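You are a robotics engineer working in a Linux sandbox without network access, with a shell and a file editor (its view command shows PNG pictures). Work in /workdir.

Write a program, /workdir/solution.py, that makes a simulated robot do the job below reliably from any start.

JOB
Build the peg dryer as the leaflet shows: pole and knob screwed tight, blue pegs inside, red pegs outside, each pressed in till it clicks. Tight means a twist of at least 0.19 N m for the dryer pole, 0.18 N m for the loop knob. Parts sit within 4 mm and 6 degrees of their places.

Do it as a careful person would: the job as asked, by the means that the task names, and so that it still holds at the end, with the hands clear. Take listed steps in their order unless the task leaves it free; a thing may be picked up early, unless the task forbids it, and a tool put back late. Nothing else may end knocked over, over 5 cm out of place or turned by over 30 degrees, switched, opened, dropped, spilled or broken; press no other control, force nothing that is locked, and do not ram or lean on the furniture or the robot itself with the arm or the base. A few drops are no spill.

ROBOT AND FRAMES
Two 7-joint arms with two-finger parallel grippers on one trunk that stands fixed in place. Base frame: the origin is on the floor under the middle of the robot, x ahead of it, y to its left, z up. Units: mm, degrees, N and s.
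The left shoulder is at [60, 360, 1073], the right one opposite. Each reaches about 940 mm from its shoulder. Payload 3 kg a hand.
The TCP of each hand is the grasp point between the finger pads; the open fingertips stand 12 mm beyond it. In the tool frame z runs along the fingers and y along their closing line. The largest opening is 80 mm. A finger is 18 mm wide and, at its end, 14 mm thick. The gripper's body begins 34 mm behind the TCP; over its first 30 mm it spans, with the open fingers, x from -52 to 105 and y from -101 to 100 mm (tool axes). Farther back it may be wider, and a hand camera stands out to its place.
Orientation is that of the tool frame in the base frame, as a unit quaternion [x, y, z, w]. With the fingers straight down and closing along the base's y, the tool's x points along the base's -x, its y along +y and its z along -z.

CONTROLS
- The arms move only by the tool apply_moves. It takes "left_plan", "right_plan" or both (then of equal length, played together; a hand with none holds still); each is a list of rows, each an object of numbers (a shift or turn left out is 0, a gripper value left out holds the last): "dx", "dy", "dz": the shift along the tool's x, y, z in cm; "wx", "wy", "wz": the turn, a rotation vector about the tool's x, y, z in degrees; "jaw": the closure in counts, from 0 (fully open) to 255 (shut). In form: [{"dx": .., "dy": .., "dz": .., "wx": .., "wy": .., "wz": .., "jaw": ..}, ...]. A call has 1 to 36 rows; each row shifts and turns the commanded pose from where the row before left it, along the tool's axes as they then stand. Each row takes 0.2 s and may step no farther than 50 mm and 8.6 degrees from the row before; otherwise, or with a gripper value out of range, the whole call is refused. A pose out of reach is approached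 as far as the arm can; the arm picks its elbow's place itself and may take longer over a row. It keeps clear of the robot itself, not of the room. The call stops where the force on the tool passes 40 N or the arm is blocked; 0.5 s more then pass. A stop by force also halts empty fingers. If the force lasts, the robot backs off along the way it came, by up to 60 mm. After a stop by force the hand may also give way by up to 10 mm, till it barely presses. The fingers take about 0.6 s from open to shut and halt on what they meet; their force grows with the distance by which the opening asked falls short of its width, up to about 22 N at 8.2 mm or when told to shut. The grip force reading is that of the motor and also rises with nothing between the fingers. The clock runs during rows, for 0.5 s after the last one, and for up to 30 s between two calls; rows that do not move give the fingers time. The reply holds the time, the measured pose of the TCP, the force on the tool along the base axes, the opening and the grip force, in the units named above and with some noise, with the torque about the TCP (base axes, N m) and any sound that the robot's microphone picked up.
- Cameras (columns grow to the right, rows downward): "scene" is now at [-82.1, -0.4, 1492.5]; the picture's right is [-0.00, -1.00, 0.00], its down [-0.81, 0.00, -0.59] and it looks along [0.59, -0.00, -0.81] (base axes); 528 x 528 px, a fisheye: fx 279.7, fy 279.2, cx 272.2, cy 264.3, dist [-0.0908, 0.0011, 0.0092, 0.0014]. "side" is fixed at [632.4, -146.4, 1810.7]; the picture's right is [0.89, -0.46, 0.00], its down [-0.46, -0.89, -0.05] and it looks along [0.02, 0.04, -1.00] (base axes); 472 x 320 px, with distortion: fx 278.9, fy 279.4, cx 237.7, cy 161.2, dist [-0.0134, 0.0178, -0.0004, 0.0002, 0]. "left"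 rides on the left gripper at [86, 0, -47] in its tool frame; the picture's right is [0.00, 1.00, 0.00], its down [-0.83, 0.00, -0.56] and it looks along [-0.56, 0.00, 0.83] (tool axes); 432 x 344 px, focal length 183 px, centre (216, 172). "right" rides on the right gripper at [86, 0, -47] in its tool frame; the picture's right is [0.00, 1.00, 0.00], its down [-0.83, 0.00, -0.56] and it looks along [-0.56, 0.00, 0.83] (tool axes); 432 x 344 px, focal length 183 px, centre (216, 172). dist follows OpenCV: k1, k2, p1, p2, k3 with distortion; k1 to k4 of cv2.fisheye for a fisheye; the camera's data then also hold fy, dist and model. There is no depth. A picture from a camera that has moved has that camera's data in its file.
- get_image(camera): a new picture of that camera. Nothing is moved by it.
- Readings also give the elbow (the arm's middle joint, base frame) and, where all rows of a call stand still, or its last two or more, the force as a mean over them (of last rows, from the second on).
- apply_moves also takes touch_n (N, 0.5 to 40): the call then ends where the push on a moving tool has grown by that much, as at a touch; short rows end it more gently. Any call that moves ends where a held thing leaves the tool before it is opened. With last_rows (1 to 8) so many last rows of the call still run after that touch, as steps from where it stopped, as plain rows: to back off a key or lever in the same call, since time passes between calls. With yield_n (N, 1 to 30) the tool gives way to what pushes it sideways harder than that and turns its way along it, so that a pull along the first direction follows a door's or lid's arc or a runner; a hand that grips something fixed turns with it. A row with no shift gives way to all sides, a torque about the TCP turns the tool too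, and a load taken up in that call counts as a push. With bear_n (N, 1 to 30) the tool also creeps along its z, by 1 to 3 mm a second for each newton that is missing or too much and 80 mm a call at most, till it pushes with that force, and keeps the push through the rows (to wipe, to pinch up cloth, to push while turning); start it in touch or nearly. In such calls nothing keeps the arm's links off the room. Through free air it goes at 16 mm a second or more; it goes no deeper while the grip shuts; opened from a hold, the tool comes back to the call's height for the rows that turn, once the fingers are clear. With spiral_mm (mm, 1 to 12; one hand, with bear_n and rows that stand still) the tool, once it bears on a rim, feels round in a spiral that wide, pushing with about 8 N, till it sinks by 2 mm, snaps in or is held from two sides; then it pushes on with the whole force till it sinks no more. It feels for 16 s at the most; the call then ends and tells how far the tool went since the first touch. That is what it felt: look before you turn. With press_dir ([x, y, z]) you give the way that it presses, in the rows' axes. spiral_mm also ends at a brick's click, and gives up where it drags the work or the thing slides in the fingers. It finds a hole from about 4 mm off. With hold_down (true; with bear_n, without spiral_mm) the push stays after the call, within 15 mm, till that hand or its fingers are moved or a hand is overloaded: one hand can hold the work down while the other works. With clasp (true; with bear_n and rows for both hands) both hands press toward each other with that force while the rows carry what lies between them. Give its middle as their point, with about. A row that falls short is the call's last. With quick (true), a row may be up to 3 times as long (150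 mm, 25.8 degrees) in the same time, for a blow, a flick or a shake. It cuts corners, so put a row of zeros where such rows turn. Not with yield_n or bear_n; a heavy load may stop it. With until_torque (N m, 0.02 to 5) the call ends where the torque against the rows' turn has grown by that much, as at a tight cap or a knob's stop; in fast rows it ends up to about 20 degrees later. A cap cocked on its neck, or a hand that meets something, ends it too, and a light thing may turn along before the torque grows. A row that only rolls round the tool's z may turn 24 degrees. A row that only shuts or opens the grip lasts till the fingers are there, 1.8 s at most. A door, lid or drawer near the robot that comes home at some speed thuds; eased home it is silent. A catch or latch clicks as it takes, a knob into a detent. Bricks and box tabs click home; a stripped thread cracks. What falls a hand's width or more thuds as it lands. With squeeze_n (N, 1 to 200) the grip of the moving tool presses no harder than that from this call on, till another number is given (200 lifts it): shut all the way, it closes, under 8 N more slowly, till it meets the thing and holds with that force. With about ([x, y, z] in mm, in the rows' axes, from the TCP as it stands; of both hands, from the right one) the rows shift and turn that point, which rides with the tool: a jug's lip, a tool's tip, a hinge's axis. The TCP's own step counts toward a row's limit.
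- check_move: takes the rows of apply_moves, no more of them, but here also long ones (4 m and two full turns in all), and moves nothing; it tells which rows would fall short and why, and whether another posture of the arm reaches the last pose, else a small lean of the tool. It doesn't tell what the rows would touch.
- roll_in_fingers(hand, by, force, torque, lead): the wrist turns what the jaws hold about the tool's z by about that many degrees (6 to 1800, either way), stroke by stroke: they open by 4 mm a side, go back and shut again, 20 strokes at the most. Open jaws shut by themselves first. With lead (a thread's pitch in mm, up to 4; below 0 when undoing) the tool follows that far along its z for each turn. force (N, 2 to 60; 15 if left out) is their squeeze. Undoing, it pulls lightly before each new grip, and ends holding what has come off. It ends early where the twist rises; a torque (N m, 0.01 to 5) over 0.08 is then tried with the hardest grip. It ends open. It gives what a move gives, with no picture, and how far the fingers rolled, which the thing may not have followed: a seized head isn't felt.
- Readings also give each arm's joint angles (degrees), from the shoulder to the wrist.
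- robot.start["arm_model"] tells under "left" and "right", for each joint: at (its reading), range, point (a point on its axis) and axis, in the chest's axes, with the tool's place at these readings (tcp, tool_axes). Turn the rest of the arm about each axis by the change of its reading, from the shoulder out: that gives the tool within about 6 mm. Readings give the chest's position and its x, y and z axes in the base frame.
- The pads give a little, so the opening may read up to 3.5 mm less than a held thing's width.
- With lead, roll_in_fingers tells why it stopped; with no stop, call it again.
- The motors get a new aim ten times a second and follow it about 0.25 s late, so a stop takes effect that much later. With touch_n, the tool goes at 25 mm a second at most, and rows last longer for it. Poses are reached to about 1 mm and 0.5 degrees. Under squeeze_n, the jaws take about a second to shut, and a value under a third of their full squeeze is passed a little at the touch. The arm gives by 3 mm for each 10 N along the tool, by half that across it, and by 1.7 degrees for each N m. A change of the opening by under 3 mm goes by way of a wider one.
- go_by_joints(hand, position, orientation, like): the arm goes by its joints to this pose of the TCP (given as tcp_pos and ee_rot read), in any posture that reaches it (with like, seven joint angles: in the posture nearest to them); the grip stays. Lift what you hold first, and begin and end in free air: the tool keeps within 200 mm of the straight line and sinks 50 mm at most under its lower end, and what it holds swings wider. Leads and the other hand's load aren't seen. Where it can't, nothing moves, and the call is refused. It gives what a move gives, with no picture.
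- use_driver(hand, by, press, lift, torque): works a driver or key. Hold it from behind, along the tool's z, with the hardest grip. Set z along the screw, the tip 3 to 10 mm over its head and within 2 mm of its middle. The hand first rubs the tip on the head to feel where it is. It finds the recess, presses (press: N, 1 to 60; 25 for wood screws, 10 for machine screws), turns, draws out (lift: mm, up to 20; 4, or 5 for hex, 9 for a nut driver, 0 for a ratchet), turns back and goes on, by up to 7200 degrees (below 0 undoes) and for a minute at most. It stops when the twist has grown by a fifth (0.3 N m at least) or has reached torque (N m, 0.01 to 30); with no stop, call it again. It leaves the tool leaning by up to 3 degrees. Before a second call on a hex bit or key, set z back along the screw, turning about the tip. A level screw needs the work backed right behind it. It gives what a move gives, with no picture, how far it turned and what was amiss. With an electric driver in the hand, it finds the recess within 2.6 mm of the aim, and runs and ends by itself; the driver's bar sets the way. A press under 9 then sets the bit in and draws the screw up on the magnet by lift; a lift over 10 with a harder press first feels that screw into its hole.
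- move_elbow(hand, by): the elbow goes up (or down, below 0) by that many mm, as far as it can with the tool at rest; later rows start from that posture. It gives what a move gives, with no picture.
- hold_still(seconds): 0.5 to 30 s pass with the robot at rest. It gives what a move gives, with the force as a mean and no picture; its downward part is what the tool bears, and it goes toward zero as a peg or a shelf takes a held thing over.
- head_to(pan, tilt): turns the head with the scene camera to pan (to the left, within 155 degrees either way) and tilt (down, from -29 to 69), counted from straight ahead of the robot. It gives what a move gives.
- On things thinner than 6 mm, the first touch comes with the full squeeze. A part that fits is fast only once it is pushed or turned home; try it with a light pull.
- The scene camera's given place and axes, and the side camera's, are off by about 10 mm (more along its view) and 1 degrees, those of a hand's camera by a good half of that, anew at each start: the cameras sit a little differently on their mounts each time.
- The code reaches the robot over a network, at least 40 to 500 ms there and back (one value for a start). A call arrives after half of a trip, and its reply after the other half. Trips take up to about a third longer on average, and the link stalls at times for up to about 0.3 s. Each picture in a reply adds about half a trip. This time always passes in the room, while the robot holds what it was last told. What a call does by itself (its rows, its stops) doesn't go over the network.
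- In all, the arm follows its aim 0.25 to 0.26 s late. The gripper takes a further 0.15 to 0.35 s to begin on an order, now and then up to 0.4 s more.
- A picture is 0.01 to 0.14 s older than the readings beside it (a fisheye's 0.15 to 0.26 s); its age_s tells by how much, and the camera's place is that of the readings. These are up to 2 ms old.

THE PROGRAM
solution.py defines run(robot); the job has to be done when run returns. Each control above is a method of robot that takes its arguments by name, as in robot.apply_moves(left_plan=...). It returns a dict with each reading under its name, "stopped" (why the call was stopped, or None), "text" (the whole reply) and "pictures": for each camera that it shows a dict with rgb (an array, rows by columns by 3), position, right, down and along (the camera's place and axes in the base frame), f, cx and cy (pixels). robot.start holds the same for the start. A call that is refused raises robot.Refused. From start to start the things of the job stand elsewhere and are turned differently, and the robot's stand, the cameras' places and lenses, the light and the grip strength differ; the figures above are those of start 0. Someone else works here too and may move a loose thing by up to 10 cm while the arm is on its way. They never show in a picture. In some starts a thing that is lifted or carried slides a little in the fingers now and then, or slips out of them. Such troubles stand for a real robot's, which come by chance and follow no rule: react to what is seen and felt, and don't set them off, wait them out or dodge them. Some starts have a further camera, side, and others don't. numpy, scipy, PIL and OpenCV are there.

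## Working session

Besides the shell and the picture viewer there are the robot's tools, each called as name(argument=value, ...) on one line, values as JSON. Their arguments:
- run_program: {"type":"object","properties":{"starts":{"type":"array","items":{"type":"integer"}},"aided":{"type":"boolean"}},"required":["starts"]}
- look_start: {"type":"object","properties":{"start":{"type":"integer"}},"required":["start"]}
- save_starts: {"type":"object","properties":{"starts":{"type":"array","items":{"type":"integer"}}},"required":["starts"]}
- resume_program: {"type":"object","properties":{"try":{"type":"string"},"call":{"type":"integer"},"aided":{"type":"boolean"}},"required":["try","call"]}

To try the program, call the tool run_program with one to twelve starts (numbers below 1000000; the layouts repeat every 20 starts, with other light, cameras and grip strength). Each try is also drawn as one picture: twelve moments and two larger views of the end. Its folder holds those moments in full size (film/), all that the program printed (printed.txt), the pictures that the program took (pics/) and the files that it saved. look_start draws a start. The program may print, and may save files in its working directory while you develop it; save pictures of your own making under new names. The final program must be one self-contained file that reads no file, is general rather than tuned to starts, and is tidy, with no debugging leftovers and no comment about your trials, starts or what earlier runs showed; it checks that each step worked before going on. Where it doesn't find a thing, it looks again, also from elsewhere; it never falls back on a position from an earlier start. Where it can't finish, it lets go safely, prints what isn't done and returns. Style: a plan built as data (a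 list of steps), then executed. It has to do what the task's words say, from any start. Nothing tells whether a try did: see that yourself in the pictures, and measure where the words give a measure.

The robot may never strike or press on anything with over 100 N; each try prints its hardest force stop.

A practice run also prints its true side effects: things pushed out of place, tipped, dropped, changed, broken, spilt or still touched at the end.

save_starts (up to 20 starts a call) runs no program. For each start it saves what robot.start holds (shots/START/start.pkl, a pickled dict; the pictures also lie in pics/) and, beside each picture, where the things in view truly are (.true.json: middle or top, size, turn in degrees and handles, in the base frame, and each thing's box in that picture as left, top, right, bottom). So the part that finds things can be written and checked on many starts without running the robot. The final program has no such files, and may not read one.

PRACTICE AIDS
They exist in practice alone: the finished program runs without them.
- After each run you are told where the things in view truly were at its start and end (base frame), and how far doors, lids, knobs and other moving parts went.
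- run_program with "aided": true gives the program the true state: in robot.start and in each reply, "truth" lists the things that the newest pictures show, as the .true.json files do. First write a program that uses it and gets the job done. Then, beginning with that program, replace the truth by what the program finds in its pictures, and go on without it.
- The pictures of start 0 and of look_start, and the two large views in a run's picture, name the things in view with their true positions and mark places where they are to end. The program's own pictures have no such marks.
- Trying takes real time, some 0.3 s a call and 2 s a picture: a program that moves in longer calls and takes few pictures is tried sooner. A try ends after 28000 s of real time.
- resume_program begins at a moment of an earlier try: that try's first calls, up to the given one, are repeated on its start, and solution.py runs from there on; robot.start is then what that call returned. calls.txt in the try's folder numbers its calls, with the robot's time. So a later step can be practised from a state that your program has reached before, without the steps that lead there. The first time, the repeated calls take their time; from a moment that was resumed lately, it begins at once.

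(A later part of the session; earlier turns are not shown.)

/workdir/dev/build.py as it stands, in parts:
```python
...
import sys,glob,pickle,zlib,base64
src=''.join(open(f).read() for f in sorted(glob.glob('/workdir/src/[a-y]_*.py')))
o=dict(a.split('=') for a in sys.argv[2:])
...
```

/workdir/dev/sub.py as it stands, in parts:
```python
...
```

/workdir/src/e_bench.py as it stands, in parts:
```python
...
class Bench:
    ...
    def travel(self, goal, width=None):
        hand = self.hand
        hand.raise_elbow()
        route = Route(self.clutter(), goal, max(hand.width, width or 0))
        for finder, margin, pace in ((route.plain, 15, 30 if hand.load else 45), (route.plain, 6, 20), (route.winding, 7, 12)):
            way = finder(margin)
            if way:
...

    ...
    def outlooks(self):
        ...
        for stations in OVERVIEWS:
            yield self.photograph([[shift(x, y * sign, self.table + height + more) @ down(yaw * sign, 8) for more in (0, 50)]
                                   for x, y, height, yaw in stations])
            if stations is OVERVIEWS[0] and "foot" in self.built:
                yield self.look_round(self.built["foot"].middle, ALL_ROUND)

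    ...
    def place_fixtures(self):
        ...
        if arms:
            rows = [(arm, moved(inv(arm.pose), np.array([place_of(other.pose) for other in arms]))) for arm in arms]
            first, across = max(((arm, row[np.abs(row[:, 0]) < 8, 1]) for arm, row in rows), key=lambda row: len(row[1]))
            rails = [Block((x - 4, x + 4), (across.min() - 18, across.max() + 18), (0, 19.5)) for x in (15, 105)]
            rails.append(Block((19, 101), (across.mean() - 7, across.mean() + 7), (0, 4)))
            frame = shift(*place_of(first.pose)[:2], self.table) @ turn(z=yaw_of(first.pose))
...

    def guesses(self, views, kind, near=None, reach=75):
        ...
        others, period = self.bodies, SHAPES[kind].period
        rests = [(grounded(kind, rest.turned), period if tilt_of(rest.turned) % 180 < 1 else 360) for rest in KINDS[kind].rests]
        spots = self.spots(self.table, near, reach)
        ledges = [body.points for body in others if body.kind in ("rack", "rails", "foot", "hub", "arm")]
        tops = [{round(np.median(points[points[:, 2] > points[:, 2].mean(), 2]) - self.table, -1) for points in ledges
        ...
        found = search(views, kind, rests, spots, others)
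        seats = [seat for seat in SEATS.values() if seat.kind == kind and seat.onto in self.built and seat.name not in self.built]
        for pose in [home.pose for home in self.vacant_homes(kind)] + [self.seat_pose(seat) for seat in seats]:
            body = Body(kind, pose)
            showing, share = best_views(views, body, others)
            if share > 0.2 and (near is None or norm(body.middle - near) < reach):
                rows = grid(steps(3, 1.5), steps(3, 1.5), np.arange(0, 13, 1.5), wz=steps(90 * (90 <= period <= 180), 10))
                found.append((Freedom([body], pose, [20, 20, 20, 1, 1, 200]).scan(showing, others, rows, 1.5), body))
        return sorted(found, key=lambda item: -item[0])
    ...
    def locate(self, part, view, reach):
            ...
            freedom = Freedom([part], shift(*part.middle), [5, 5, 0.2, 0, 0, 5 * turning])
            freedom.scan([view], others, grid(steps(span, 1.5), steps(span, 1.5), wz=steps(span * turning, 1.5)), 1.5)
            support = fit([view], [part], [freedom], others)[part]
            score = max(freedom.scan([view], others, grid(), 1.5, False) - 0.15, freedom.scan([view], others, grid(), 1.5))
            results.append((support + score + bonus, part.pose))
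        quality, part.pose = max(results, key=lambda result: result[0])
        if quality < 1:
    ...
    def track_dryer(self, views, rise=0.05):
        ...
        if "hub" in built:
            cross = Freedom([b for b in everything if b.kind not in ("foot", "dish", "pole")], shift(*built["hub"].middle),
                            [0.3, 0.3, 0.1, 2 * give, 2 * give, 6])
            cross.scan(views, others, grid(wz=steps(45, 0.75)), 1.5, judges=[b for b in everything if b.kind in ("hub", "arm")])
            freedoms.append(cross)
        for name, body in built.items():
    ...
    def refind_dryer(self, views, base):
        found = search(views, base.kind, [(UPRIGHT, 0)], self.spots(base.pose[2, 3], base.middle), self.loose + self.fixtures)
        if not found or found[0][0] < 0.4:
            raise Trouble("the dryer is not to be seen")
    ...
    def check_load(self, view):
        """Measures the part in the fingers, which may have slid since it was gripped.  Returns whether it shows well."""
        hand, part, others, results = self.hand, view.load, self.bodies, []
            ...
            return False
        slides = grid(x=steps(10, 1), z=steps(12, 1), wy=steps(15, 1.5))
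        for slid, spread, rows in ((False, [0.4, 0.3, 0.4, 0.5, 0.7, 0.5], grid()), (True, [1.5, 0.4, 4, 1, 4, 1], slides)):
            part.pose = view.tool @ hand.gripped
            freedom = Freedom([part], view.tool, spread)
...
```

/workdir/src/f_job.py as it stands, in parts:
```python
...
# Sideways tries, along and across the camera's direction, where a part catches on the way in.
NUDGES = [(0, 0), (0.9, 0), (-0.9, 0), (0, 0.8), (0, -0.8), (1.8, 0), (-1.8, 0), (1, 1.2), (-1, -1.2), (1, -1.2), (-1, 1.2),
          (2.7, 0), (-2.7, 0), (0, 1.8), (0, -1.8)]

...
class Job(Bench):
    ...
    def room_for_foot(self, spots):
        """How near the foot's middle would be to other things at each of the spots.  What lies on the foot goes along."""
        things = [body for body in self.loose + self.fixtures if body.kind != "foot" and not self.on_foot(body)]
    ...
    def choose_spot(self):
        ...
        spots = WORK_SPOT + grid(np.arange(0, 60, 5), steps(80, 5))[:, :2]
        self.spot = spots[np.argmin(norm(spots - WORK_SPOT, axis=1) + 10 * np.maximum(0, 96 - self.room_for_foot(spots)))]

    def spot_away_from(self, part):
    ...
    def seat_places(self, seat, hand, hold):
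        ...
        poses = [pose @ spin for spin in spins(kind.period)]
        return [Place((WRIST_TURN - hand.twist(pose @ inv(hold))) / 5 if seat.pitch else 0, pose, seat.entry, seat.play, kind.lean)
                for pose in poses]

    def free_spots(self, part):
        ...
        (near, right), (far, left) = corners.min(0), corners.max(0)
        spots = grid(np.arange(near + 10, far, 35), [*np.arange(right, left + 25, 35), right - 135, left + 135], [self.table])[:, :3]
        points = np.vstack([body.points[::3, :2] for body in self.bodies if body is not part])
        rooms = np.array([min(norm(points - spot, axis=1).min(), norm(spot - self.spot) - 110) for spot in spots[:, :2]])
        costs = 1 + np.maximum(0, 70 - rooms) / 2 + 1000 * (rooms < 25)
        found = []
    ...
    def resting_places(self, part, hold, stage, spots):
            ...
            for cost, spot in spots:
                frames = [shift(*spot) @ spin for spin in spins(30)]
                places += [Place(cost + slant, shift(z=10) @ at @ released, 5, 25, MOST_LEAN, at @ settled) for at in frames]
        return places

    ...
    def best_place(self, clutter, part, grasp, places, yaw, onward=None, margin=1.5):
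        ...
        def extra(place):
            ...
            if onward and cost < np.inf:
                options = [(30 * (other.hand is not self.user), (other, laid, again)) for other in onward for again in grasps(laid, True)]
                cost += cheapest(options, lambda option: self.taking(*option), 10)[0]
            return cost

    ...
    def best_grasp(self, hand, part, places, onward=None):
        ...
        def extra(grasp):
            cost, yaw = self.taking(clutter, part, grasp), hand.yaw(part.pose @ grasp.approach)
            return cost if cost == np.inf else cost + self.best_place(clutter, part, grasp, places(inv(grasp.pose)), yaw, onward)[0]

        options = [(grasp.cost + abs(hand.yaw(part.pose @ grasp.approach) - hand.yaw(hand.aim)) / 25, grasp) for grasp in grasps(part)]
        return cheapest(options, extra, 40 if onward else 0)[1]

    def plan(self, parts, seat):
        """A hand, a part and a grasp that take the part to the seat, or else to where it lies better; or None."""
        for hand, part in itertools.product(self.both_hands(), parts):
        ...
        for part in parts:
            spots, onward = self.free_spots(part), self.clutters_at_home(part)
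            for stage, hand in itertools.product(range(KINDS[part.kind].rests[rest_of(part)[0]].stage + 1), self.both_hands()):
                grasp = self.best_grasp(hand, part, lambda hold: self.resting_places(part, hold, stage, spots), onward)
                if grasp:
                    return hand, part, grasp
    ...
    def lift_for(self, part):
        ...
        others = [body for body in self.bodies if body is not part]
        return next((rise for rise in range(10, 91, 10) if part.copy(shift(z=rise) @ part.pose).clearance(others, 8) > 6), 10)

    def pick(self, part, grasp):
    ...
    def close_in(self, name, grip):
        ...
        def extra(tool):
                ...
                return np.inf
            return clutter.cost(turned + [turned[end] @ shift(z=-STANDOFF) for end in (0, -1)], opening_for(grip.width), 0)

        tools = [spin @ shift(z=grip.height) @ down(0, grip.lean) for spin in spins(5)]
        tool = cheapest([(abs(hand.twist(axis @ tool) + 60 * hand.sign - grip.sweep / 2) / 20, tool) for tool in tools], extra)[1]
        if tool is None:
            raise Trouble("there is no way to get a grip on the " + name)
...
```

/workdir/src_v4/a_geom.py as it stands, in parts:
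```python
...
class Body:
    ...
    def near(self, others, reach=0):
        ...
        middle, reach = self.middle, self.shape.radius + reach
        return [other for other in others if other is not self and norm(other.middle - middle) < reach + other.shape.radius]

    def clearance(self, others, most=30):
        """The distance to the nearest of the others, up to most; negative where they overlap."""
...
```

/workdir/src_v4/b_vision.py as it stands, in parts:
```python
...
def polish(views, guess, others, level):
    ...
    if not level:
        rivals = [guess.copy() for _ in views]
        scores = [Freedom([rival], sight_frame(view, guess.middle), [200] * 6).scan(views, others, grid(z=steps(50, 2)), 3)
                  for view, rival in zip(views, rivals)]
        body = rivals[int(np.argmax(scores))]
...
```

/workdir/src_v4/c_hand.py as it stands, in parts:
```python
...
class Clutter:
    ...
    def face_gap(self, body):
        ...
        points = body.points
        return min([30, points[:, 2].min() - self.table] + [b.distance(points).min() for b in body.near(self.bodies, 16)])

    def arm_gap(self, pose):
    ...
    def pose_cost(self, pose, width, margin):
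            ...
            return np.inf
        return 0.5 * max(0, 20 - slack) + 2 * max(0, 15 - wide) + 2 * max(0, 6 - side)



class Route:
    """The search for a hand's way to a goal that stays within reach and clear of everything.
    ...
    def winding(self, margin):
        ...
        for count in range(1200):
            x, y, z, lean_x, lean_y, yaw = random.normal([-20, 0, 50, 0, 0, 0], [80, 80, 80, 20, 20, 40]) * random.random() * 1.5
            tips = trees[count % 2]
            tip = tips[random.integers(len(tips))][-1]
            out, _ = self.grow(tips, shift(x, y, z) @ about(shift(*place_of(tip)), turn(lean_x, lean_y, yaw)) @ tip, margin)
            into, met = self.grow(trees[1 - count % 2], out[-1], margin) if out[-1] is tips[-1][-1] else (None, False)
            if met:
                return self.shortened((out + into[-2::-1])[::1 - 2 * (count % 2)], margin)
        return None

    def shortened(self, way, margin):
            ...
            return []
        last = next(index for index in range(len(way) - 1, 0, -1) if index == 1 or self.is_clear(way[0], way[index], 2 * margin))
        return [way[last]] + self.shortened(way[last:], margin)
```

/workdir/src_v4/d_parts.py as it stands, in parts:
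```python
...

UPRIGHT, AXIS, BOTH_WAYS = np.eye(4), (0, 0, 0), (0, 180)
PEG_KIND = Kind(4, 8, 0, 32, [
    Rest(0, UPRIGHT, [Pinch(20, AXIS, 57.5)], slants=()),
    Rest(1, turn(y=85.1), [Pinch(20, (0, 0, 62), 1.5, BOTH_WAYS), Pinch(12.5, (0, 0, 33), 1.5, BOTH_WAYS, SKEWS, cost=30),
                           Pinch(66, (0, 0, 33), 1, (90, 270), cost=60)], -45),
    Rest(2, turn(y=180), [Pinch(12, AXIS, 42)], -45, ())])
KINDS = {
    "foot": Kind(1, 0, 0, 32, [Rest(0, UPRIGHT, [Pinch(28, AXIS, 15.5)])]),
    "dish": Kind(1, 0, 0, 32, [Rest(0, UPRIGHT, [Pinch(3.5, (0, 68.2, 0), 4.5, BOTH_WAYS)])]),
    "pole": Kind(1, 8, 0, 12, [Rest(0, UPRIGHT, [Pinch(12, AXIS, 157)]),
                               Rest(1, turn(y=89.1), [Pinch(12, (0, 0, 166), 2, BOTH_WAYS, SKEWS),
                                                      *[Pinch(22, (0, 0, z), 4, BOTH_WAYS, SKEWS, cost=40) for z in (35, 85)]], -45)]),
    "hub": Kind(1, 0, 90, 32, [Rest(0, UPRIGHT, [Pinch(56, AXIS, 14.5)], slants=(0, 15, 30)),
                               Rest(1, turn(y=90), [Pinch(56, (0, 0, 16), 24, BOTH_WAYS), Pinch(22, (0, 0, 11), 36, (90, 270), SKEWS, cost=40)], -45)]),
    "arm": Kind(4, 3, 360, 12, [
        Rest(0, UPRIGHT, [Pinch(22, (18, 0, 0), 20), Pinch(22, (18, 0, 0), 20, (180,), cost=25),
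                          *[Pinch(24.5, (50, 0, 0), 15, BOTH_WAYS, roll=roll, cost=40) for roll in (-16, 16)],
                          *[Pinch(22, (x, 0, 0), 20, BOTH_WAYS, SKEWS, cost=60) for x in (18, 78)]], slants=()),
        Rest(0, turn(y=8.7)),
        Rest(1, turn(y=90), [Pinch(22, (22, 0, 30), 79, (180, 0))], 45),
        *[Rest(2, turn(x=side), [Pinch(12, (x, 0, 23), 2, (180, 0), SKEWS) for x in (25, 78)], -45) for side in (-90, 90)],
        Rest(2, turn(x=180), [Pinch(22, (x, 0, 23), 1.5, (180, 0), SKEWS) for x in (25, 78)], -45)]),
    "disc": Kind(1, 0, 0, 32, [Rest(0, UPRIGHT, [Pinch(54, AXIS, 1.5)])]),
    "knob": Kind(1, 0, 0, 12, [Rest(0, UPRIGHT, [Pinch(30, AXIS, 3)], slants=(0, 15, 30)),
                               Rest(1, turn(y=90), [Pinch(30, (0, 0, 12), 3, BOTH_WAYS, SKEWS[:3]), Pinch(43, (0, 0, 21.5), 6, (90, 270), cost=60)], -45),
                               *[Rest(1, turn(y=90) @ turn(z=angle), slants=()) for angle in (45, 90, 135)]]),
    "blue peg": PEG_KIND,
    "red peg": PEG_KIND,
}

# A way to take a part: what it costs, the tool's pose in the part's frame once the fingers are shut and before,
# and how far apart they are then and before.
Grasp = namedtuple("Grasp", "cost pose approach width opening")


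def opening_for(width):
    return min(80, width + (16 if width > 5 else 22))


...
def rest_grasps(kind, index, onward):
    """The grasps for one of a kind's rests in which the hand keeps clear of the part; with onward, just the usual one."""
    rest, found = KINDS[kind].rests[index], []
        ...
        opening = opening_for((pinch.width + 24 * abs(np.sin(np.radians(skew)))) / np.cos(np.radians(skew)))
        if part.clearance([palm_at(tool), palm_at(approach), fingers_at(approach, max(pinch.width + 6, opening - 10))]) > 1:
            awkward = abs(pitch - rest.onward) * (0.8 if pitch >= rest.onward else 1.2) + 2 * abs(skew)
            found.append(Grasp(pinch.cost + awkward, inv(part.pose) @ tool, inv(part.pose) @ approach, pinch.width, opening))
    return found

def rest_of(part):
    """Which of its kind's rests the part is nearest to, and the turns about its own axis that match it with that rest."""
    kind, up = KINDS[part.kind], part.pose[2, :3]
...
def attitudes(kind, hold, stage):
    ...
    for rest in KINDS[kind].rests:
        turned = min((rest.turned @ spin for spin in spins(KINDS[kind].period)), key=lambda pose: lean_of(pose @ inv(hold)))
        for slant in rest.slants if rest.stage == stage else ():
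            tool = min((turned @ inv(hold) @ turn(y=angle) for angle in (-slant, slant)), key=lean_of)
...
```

```bash
cd /workdir && rm -rf src_v5 && cp -r src src_v5 && python3 dev/dry.py 3 > /tmp/dry_before.txt; python3 - <<'E'
exec(open('dev/sub.py').read())
sub('a','''        return [other for other in others if other is not self and norm(other.middle - middle) < reach + other.shape.radius]
''','''        return [other for other in others
                if other is not self and norm(other.middle - middle) < reach + other.shape.radius]
''')
sub('b','''        rivals = [guess.copy() for _ in views]
        scores = [Freedom([rival], sight_frame(view, guess.middle), [200] * 6).scan(views, others, grid(z=steps(50, 2)), 3)
''','''        rivals, depths = [guess.copy() for _ in views], grid(z=steps(50, 2))
        scores = [Freedom([rival], sight_frame(view, guess.middle), [200] * 6).scan(views, others, depths, 3)
''')
sub('c','''        return min([30, points[:, 2].min() - self.table] + [b.distance(points).min() for b in body.near(self.bodies, 16)])
''','''        gaps = [other.distance(points).min() for other in body.near(self.bodies, 16)]
        return min(30, points[:, 2].min() - self.table, *gaps)
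''')
sub('c','''            x, y, z, lean_x, lean_y, yaw = random.normal([-20, 0, 50, 0, 0, 0], [80, 80, 80, 20, 20, 40]) * random.random() * 1.5
            tips = trees[count % 2]
            tip = tips[random.integers(len(tips))][-1]
            out, _ = self.grow(tips, shift(x, y, z) @ about(shift(*place_of(tip)), turn(lean_x, lean_y, yaw)) @ tip, margin)
            into, met = self.grow(trees[1 - count % 2], out[-1], margin) if out[-1] is tips[-1][-1] else (None, False)
            if met:
                return self.shortened((out + into[-2::-1])[::1 - 2 * (count % 2)], margin)
''','''            leap = random.normal([-20, 0, 50, 0, 0, 0], [80, 80, 80, 20, 20, 40]) * random.random() * 1.5
            tree, other = trees[count % 2], trees[1 - count % 2]
            tip = tree[random.integers(len(tree))][-1]
            out, _ = self.grow(tree, shift(*leap[:3]) @ about(shift(*place_of(tip)), turn(*leap[3:])) @ tip, margin)
            into, met = self.grow(other, out[-1], margin) if out[-1] is tree[-1][-1] else (None, False)
            if met:
                way = out + into[-2::-1]
                return self.shortened(way if tree is trees[0] else way[::-1], margin)
''')
sub('c','''        last = next(index for index in range(len(way) - 1, 0, -1) if index == 1 or self.is_clear(way[0], way[index], 2 * margin))
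''','''        last = next(index for index in range(len(way) - 1, 0, -1)
                    if index == 1 or self.is_clear(way[0], way[index], 2 * margin))
''')
sub('c','''6 - side)



class Route''','''6 - side)


class Route''')
s=open('src/d_parts.py').read()
a=s.index('PEG_KIND = '); b=s.index('# A way to take a part:')
s=s[:a]+'''PEG_KIND = Kind(4, 8, 0, 32, [
    Rest(0, UPRIGHT, [Pinch(20, AXIS, 57.5)], slants=()),
    Rest(1, turn(y=85.1), [Pinch(20, (0, 0, 62), 1.5, BOTH_WAYS),
                           Pinch(12.5, (0, 0, 33), 1.5, BOTH_WAYS, SKEWS, cost=30),
                           Pinch(66, (0, 0, 33), 1, CROSSWISE, cost=60)], -45),
    Rest(2, turn(y=180), [Pinch(12, AXIS, 42)], -45, ())])
KINDS = {
    "foot": Kind(1, 0, 0, 32, [Rest(0, UPRIGHT, [Pinch(28, AXIS, 15.5)])]),
    "dish": Kind(1, 0, 0, 32, [Rest(0, UPRIGHT, [Pinch(3.5, (0, 68.2, 0), 4.5, BOTH_WAYS)])]),
    "pole": Kind(1, 8, 0, 12, [
        Rest(0, UPRIGHT, [Pinch(12, AXIS, 157)]),
        Rest(1, turn(y=89.1), [Pinch(12, (0, 0, 166), 2, BOTH_WAYS, SKEWS),
                               *[Pinch(22, (0, 0, z), 4, BOTH_WAYS, SKEWS, cost=40) for z in (35, 85)]], -45)]),
    "hub": Kind(1, 0, 90, 32, [
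        Rest(0, UPRIGHT, [Pinch(56, AXIS, 14.5)], slants=(0, 15, 30)),
        Rest(1, turn(y=90), [Pinch(56, (0, 0, 16), 24, BOTH_WAYS),
                             Pinch(22, (0, 0, 11), 36, CROSSWISE, SKEWS, cost=40)], -45)]),
    "arm": Kind(4, 3, 360, 12, [
        Rest(0, UPRIGHT, [Pinch(22, (18, 0, 0), 20), Pinch(22, (18, 0, 0), 20, (180,), cost=25),
                          *[Pinch(24.5, (50, 0, 0), 15, BOTH_WAYS, roll=roll, cost=40) for roll in (-16, 16)],
                          *[Pinch(22, (x, 0, 0), 20, BOTH_WAYS, SKEWS, cost=60) for x in (18, 78)]], slants=()),
        Rest(0, turn(y=8.7)),
        Rest(1, turn(y=90), [Pinch(22, (22, 0, 30), 79, (180, 0))], 45),
        *[Rest(2, turn(x=side), [Pinch(12, (x, 0, 23), 2, (180, 0), SKEWS) for x in (25, 78)], -45)
          for side in (-90, 90)],
        Rest(2, turn(x=180), [Pinch(22, (x, 0, 23), 1.5, (180, 0), SKEWS) for x in (25, 78)], -45)]),
    "disc": Kind(1, 0, 0, 32, [Rest(0, UPRIGHT, [Pinch(54, AXIS, 1.5)])]),
    "knob": Kind(1, 0, 0, 12, [
        Rest(0, UPRIGHT, [Pinch(30, AXIS, 3)], slants=(0, 15, 30)),
        Rest(1, turn(y=90), [Pinch(30, (0, 0, 12), 3, BOTH_WAYS, SKEWS[:3]),
                             Pinch(43, (0, 0, 21.5), 6, CROSSWISE, cost=60)], -45),
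        *[Rest(1, turn(y=90) @ turn(z=angle), slants=()) for angle in (45, 90, 135)]]),
    "blue peg": PEG_KIND,
    "red peg": PEG_KIND,
}

'''+s[b:]
open('src/d_parts.py','w').write(s)
sub('d','''UPRIGHT, AXIS, BOTH_WAYS = np.eye(4), (0, 0, 0), (0, 180)''','''UPRIGHT, AXIS, BOTH_WAYS, CROSSWISE = np.eye(4), (0, 0, 0), (0, 180), (90, 270)''')
sub('d','''    """The grasps for one of a kind's rests in which the hand keeps clear of the part; with onward, just the usual one."""''',
'''    """The grasps for one of a kind's rests that keep the hand clear of the part; with onward, just the usual one."""''')
sub('d','''        if part.clearance([palm_at(tool), palm_at(approach), fingers_at(approach, max(pinch.width + 6, opening - 10))]) > 1:
            awkward = abs(pitch - rest.onward) * (0.8 if pitch >= rest.onward else 1.2) + 2 * abs(skew)
            found.append(Grasp(pinch.cost + awkward, inv(part.pose) @ tool, inv(part.pose) @ approach, pinch.width, opening))
''','''        fingers = fingers_at(approach, max(pinch.width + 6, opening - 10))
        if part.clearance([palm_at(tool), palm_at(approach), fingers]) > 1:
            cost = pinch.cost + abs(pitch - rest.onward) * (0.8 if pitch >= rest.onward else 1.2) + 2 * abs(skew)
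            found.append(Grasp(cost, inv(part.pose) @ tool, inv(part.pose) @ approach, pinch.width, opening))
''')
sub('d','''    """Which of its kind's rests the part is nearest to, and the turns about its own axis that match it with that rest."""''',
'''    """Which of its kind's rests the part is nearest to, and the turns about its own axis that match the two."""''')
sub('d','''        turned = min((rest.turned @ spin for spin in spins(KINDS[kind].period)), key=lambda pose: lean_of(pose @ inv(hold)))
''','''        poses = [rest.turned @ spin for spin in spins(KINDS[kind].period)]
        turned = min(poses, key=lambda pose: lean_of(pose @ inv(hold)))
''')
sub('e','''        route = Route(self.clutter(), goal, max(hand.width, width or 0))
        for finder, margin, pace in ((route.plain, 15, 30 if hand.load else 45), (route.plain, 6, 20), (route.winding, 7, 12)):
''','''        route, brisk = Route(self.clutter(), goal, max(hand.width, width or 0)), 30 if hand.load else 45
        for finder, margin, pace in ((route.plain, 15, brisk), (route.plain, 6, 20), (route.winding, 7, 12)):
''')
sub('e','''        hand = self.hand
        return self.photograph(
            [[viewpoint(target, hand.bearing(target) - hand.sign * (45 + twist), pitch, distance + more) @ shift(y=aside)
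              for more in range(0, 160, 30)] for twist, pitch, distance, aside in stations])
''','''        bearing, sign = self.hand.bearing(target), self.hand.sign
        return self.photograph(
            [[viewpoint(target, bearing - sign * (45 + twist), pitch, distance + more) @ shift(y=aside)
              for more in range(0, 160, 30)] for twist, pitch, distance, aside in stations])
''')
sub('e','''            yield self.photograph([[shift(x, y * sign, self.table + height + more) @ down(yaw * sign, 8) for more in (0, 50)]
                                   for x, y, height, yaw in stations])
''','''            yield self.photograph([[shift(x, y * sign, self.table + height + more) @ down(yaw * sign, 8)
                                    for more in (0, 50)] for x, y, height, yaw in stations])
''')
sub('e','''            rows = [(arm, moved(inv(arm.pose), np.array([place_of(other.pose) for other in arms]))) for arm in arms]
            first, across = max(((arm, row[np.abs(row[:, 0]) < 8, 1]) for arm, row in rows), key=lambda row: len(row[1]))
''','''            rows = [(arm, moved(inv(arm.pose), np.array([place_of(other.pose) for other in arms]))) for arm in arms]
            abreast = [(arm, row[np.abs(row[:, 0]) < 8, 1]) for arm, row in rows]
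            first, across = max(abreast, key=lambda row: len(row[1]))
''')
sub('e','''        rests = [(grounded(kind, rest.turned), period if tilt_of(rest.turned) % 180 < 1 else 360) for rest in KINDS[kind].rests]
''','''        rests = [(grounded(kind, rest.turned), period if tilt_of(rest.turned) % 180 < 1 else 360)
                 for rest in KINDS[kind].rests]
''')
sub('e','''        seats = [seat for seat in SEATS.values() if seat.kind == kind and seat.onto in self.built and seat.name not in self.built]
''','''        seats = [seat for seat in SEATS.values()
                 if seat.kind == kind and seat.onto in self.built and seat.name not in self.built]
        rows = grid(steps(3, 1.5), steps(3, 1.5), np.arange(0, 13, 1.5), wz=steps(90 * (90 <= period <= 180), 10))
''')
sub('e','''                rows = grid(steps(3, 1.5), steps(3, 1.5), np.arange(0, 13, 1.5), wz=steps(90 * (90 <= period <= 180), 10))
''','')
sub('e','''            freedom.scan([view], others, grid(steps(span, 1.5), steps(span, 1.5), wz=steps(span * turning, 1.5)), 1.5)
            support = fit([view], [part], [freedom], others)[part]
            score = max(freedom.scan([view], others, grid(), 1.5, False) - 0.15, freedom.scan([view], others, grid(), 1.5))
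            results.append((support + score + bonus, part.pose))
''','''            freedom.scan([view], others, grid(steps(span, 1.5), steps(span, 1.5), wz=steps(span * turning, 1.5)), 1.5)
            support = fit([view], [part], [freedom], others)[part]
            plain, coloured = (freedom.scan([view], others, grid(), 1.5, by_colour) for by_colour in (False, True))
            results.append((support + max(plain - 0.15, coloured) + bonus, part.pose))
''')
sub('e','''            cross = Freedom([b for b in everything if b.kind not in ("foot", "dish", "pole")], shift(*built["hub"].middle),
                            [0.3, 0.3, 0.1, 2 * give, 2 * give, 6])
            cross.scan(views, others, grid(wz=steps(45, 0.75)), 1.5, judges=[b for b in everything if b.kind in ("hub", "arm")])
''','''            crown = [body for body in everything if body.kind not in ("foot", "dish", "pole")]
            judges = [body for body in crown if body.kind in ("hub", "arm")]
            cross = Freedom(crown, shift(*built["hub"].middle), [0.3, 0.3, 0.1, 2 * give, 2 * give, 6])
            cross.scan(views, others, grid(wz=steps(45, 0.75)), 1.5, judges=judges)
''')
sub('e','''        found = search(views, base.kind, [(UPRIGHT, 0)], self.spots(base.pose[2, 3], base.middle), self.loose + self.fixtures)
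''','''        spots = self.spots(base.pose[2, 3], base.middle)
        found = search(views, base.kind, [(UPRIGHT, 0)], spots, self.loose + self.fixtures)
''')
sub('e','''        """Measures the part in the fingers, which may have slid since it was gripped.  Returns whether it shows well."""''',
'''        """Measures the part in the fingers, which may have slid in them.  Returns whether it shows well."""''')
sub('e','''        slides = grid(x=steps(10, 1), z=steps(12, 1), wy=steps(15, 1.5))
        for slid, spread, rows in ((False, [0.4, 0.3, 0.4, 0.5, 0.7, 0.5], grid()), (True, [1.5, 0.4, 4, 1, 4, 1], slides)):
''','''        cases = [(False, [0.4, 0.3, 0.4, 0.5, 0.7, 0.5], grid()),
                 (True, [1.5, 0.4, 4, 1, 4, 1], grid(x=steps(10, 1), z=steps(12, 1), wy=steps(15, 1.5)))]
        for slid, spread, rows in cases:
''')
sub('f','''NUDGES = [(0, 0), (0.9, 0), (-0.9, 0), (0, 0.8), (0, -0.8), (1.8, 0), (-1.8, 0), (1, 1.2), (-1, -1.2), (1, -1.2), (-1, 1.2),
          (2.7, 0), (-2.7, 0), (0, 1.8), (0, -1.8)]''','''NUDGES = [(0, 0), (0.9, 0), (-0.9, 0), (0, 0.8), (0, -0.8), (1.8, 0), (-1.8, 0), (1, 1.2), (-1, -1.2), (1, -1.2),
          (-1, 1.2), (2.7, 0), (-2.7, 0), (0, 1.8), (0, -1.8)]''')
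sub('f','''        """How near the foot's middle would be to other things at each of the spots.  What lies on the foot goes along."""''',
'''        """How near the foot's middle would be to other things at each spot.  What lies on the foot goes along."""''')
sub('f','''        self.spot = spots[np.argmin(norm(spots - WORK_SPOT, axis=1) + 10 * np.maximum(0, 96 - self.room_for_foot(spots)))]
''','''        crowding = np.maximum(0, 96 - self.room_for_foot(spots))
        self.spot = spots[np.argmin(norm(spots - WORK_SPOT, axis=1) + 10 * crowding)]
''')
sub('f','''        return [Place((WRIST_TURN - hand.twist(pose @ inv(hold))) / 5 if seat.pitch else 0, pose, seat.entry, seat.play, kind.lean)
                for pose in poses]
''','''        costs = [(WRIST_TURN - hand.twist(pose @ inv(hold))) / 5 if seat.pitch else 0 for pose in poses]
        return [Place(cost, pose, seat.entry, seat.play, kind.lean) for cost, pose in zip(costs, poses)]
''')
sub('f','''        spots = grid(np.arange(near + 10, far, 35), [*np.arange(right, left + 25, 35), right - 135, left + 135], [self.table])[:, :3]
        points = np.vstack([body.points[::3, :2] for body in self.bodies if body is not part])
        rooms = np.array([min(norm(points - spot, axis=1).min(), norm(spot - self.spot) - 110) for spot in spots[:, :2]])
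''','''        across = [*np.arange(right, left + 25, 35), right - 135, left + 135]
        spots = grid(np.arange(near + 10, far, 35), across, [self.table])[:, :3]
        points = np.vstack([body.points[::3, :2] for body in self.bodies if body is not part])
        rooms = np.array([min(norm(points - xy, axis=1).min(), norm(xy - self.spot) - 110) for xy in spots[:, :2]])
''')
sub('f','''                frames = [shift(*spot) @ spin for spin in spins(30)]
                places += [Place(cost + slant, shift(z=10) @ at @ released, 5, 25, MOST_LEAN, at @ settled) for at in frames]
''','''                places += [Place(cost + slant, shift(z=10) @ frame @ released, 5, 25, MOST_LEAN, frame @ settled)
                           for frame in (shift(*spot) @ spin for spin in spins(30))]
''')
sub('f','''                options = [(30 * (other.hand is not self.user), (other, laid, again)) for other in onward for again in grasps(laid, True)]
''','''                options = [(30 * (other.hand is not self.user), (other, laid, again))
                           for other in onward for again in grasps(laid, True)]
''')
sub('f','''            cost, yaw = self.taking(clutter, part, grasp), hand.yaw(part.pose @ grasp.approach)
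            return cost if cost == np.inf else cost + self.best_place(clutter, part, grasp, places(inv(grasp.pose)), yaw, onward)[0]

        options = [(grasp.cost + abs(hand.yaw(part.pose @ grasp.approach) - hand.yaw(hand.aim)) / 25, grasp) for grasp in grasps(part)]
''','''            cost, yaw = self.taking(clutter, part, grasp), hand.yaw(part.pose @ grasp.approach)
            if cost < np.inf:
                cost += self.best_place(clutter, part, grasp, places(inv(grasp.pose)), yaw, onward)[0]
            return cost

        options = [(grasp.cost + abs(hand.yaw(part.pose @ grasp.approach) - hand.yaw(hand.aim)) / 25, grasp)
                   for grasp in grasps(part)]
''')
sub('f','''            spots, onward = self.free_spots(part), self.clutters_at_home(part)
            for stage, hand in itertools.product(range(KINDS[part.kind].rests[rest_of(part)[0]].stage + 1), self.both_hands()):
''','''            spots, onward = self.free_spots(part), self.clutters_at_home(part)
            stages = range(KINDS[part.kind].rests[rest_of(part)[0]].stage + 1)
            for stage, hand in itertools.product(stages, self.both_hands()):
''')
sub('f','''        return next((rise for rise in range(10, 91, 10) if part.copy(shift(z=rise) @ part.pose).clearance(others, 8) > 6), 10)
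''','''        rises = (rise for rise in range(10, 91, 10) if part.copy(shift(z=rise) @ part.pose).clearance(others, 8) > 6)
        return next(rises, 10)
''')
sub('f','''            return clutter.cost(turned + [turned[end] @ shift(z=-STANDOFF) for end in (0, -1)], opening_for(grip.width), 0)

        tools = [spin @ shift(z=grip.height) @ down(0, grip.lean) for spin in spins(5)]
        tool = cheapest([(abs(hand.twist(axis @ tool) + 60 * hand.sign - grip.sweep / 2) / 20, tool) for tool in tools], extra)[1]
''','''            backs = [turned[end] @ shift(z=-STANDOFF) for end in (0, -1)]
            return clutter.cost(turned + backs, opening_for(grip.width), 0)

        tools = [spin @ shift(z=grip.height) @ down(0, grip.lean) for spin in spins(5)]
        options = [(abs(hand.twist(axis @ tool) + 60 * hand.sign - grip.sweep / 2) / 20, tool) for tool in tools]
        tool = cheapest(options, extra)[1]
''')
sub('dev/build.py',"""src=''.join(open(f).read() for f in sorted(glob.glob('/workdir/src/[a-y]_*.py')))""","""src='\\n\\n\\n'.join(open(f).read().strip('\\n') for f in sorted(glob.glob('/workdir/src/[a-y]_*.py')))+'\\n'""")
E
awk 'length>120{print FILENAME":"FNR": "length": "$0}' src/*.py; python3 dev/dry.py 3 > /tmp/dry_after.txt; diff <(sed 's/cpu [0-9.]*//' /tmp/dry_before.txt) <(sed 's/cpu [0-9.]*//' /tmp/dry_after.txt) && echo same; python3 dev/build.py final
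```

```text
same
2000 lines
```

```bash
cd /workdir && python3 dev/build.py dev
```

```text
2107 lines
```

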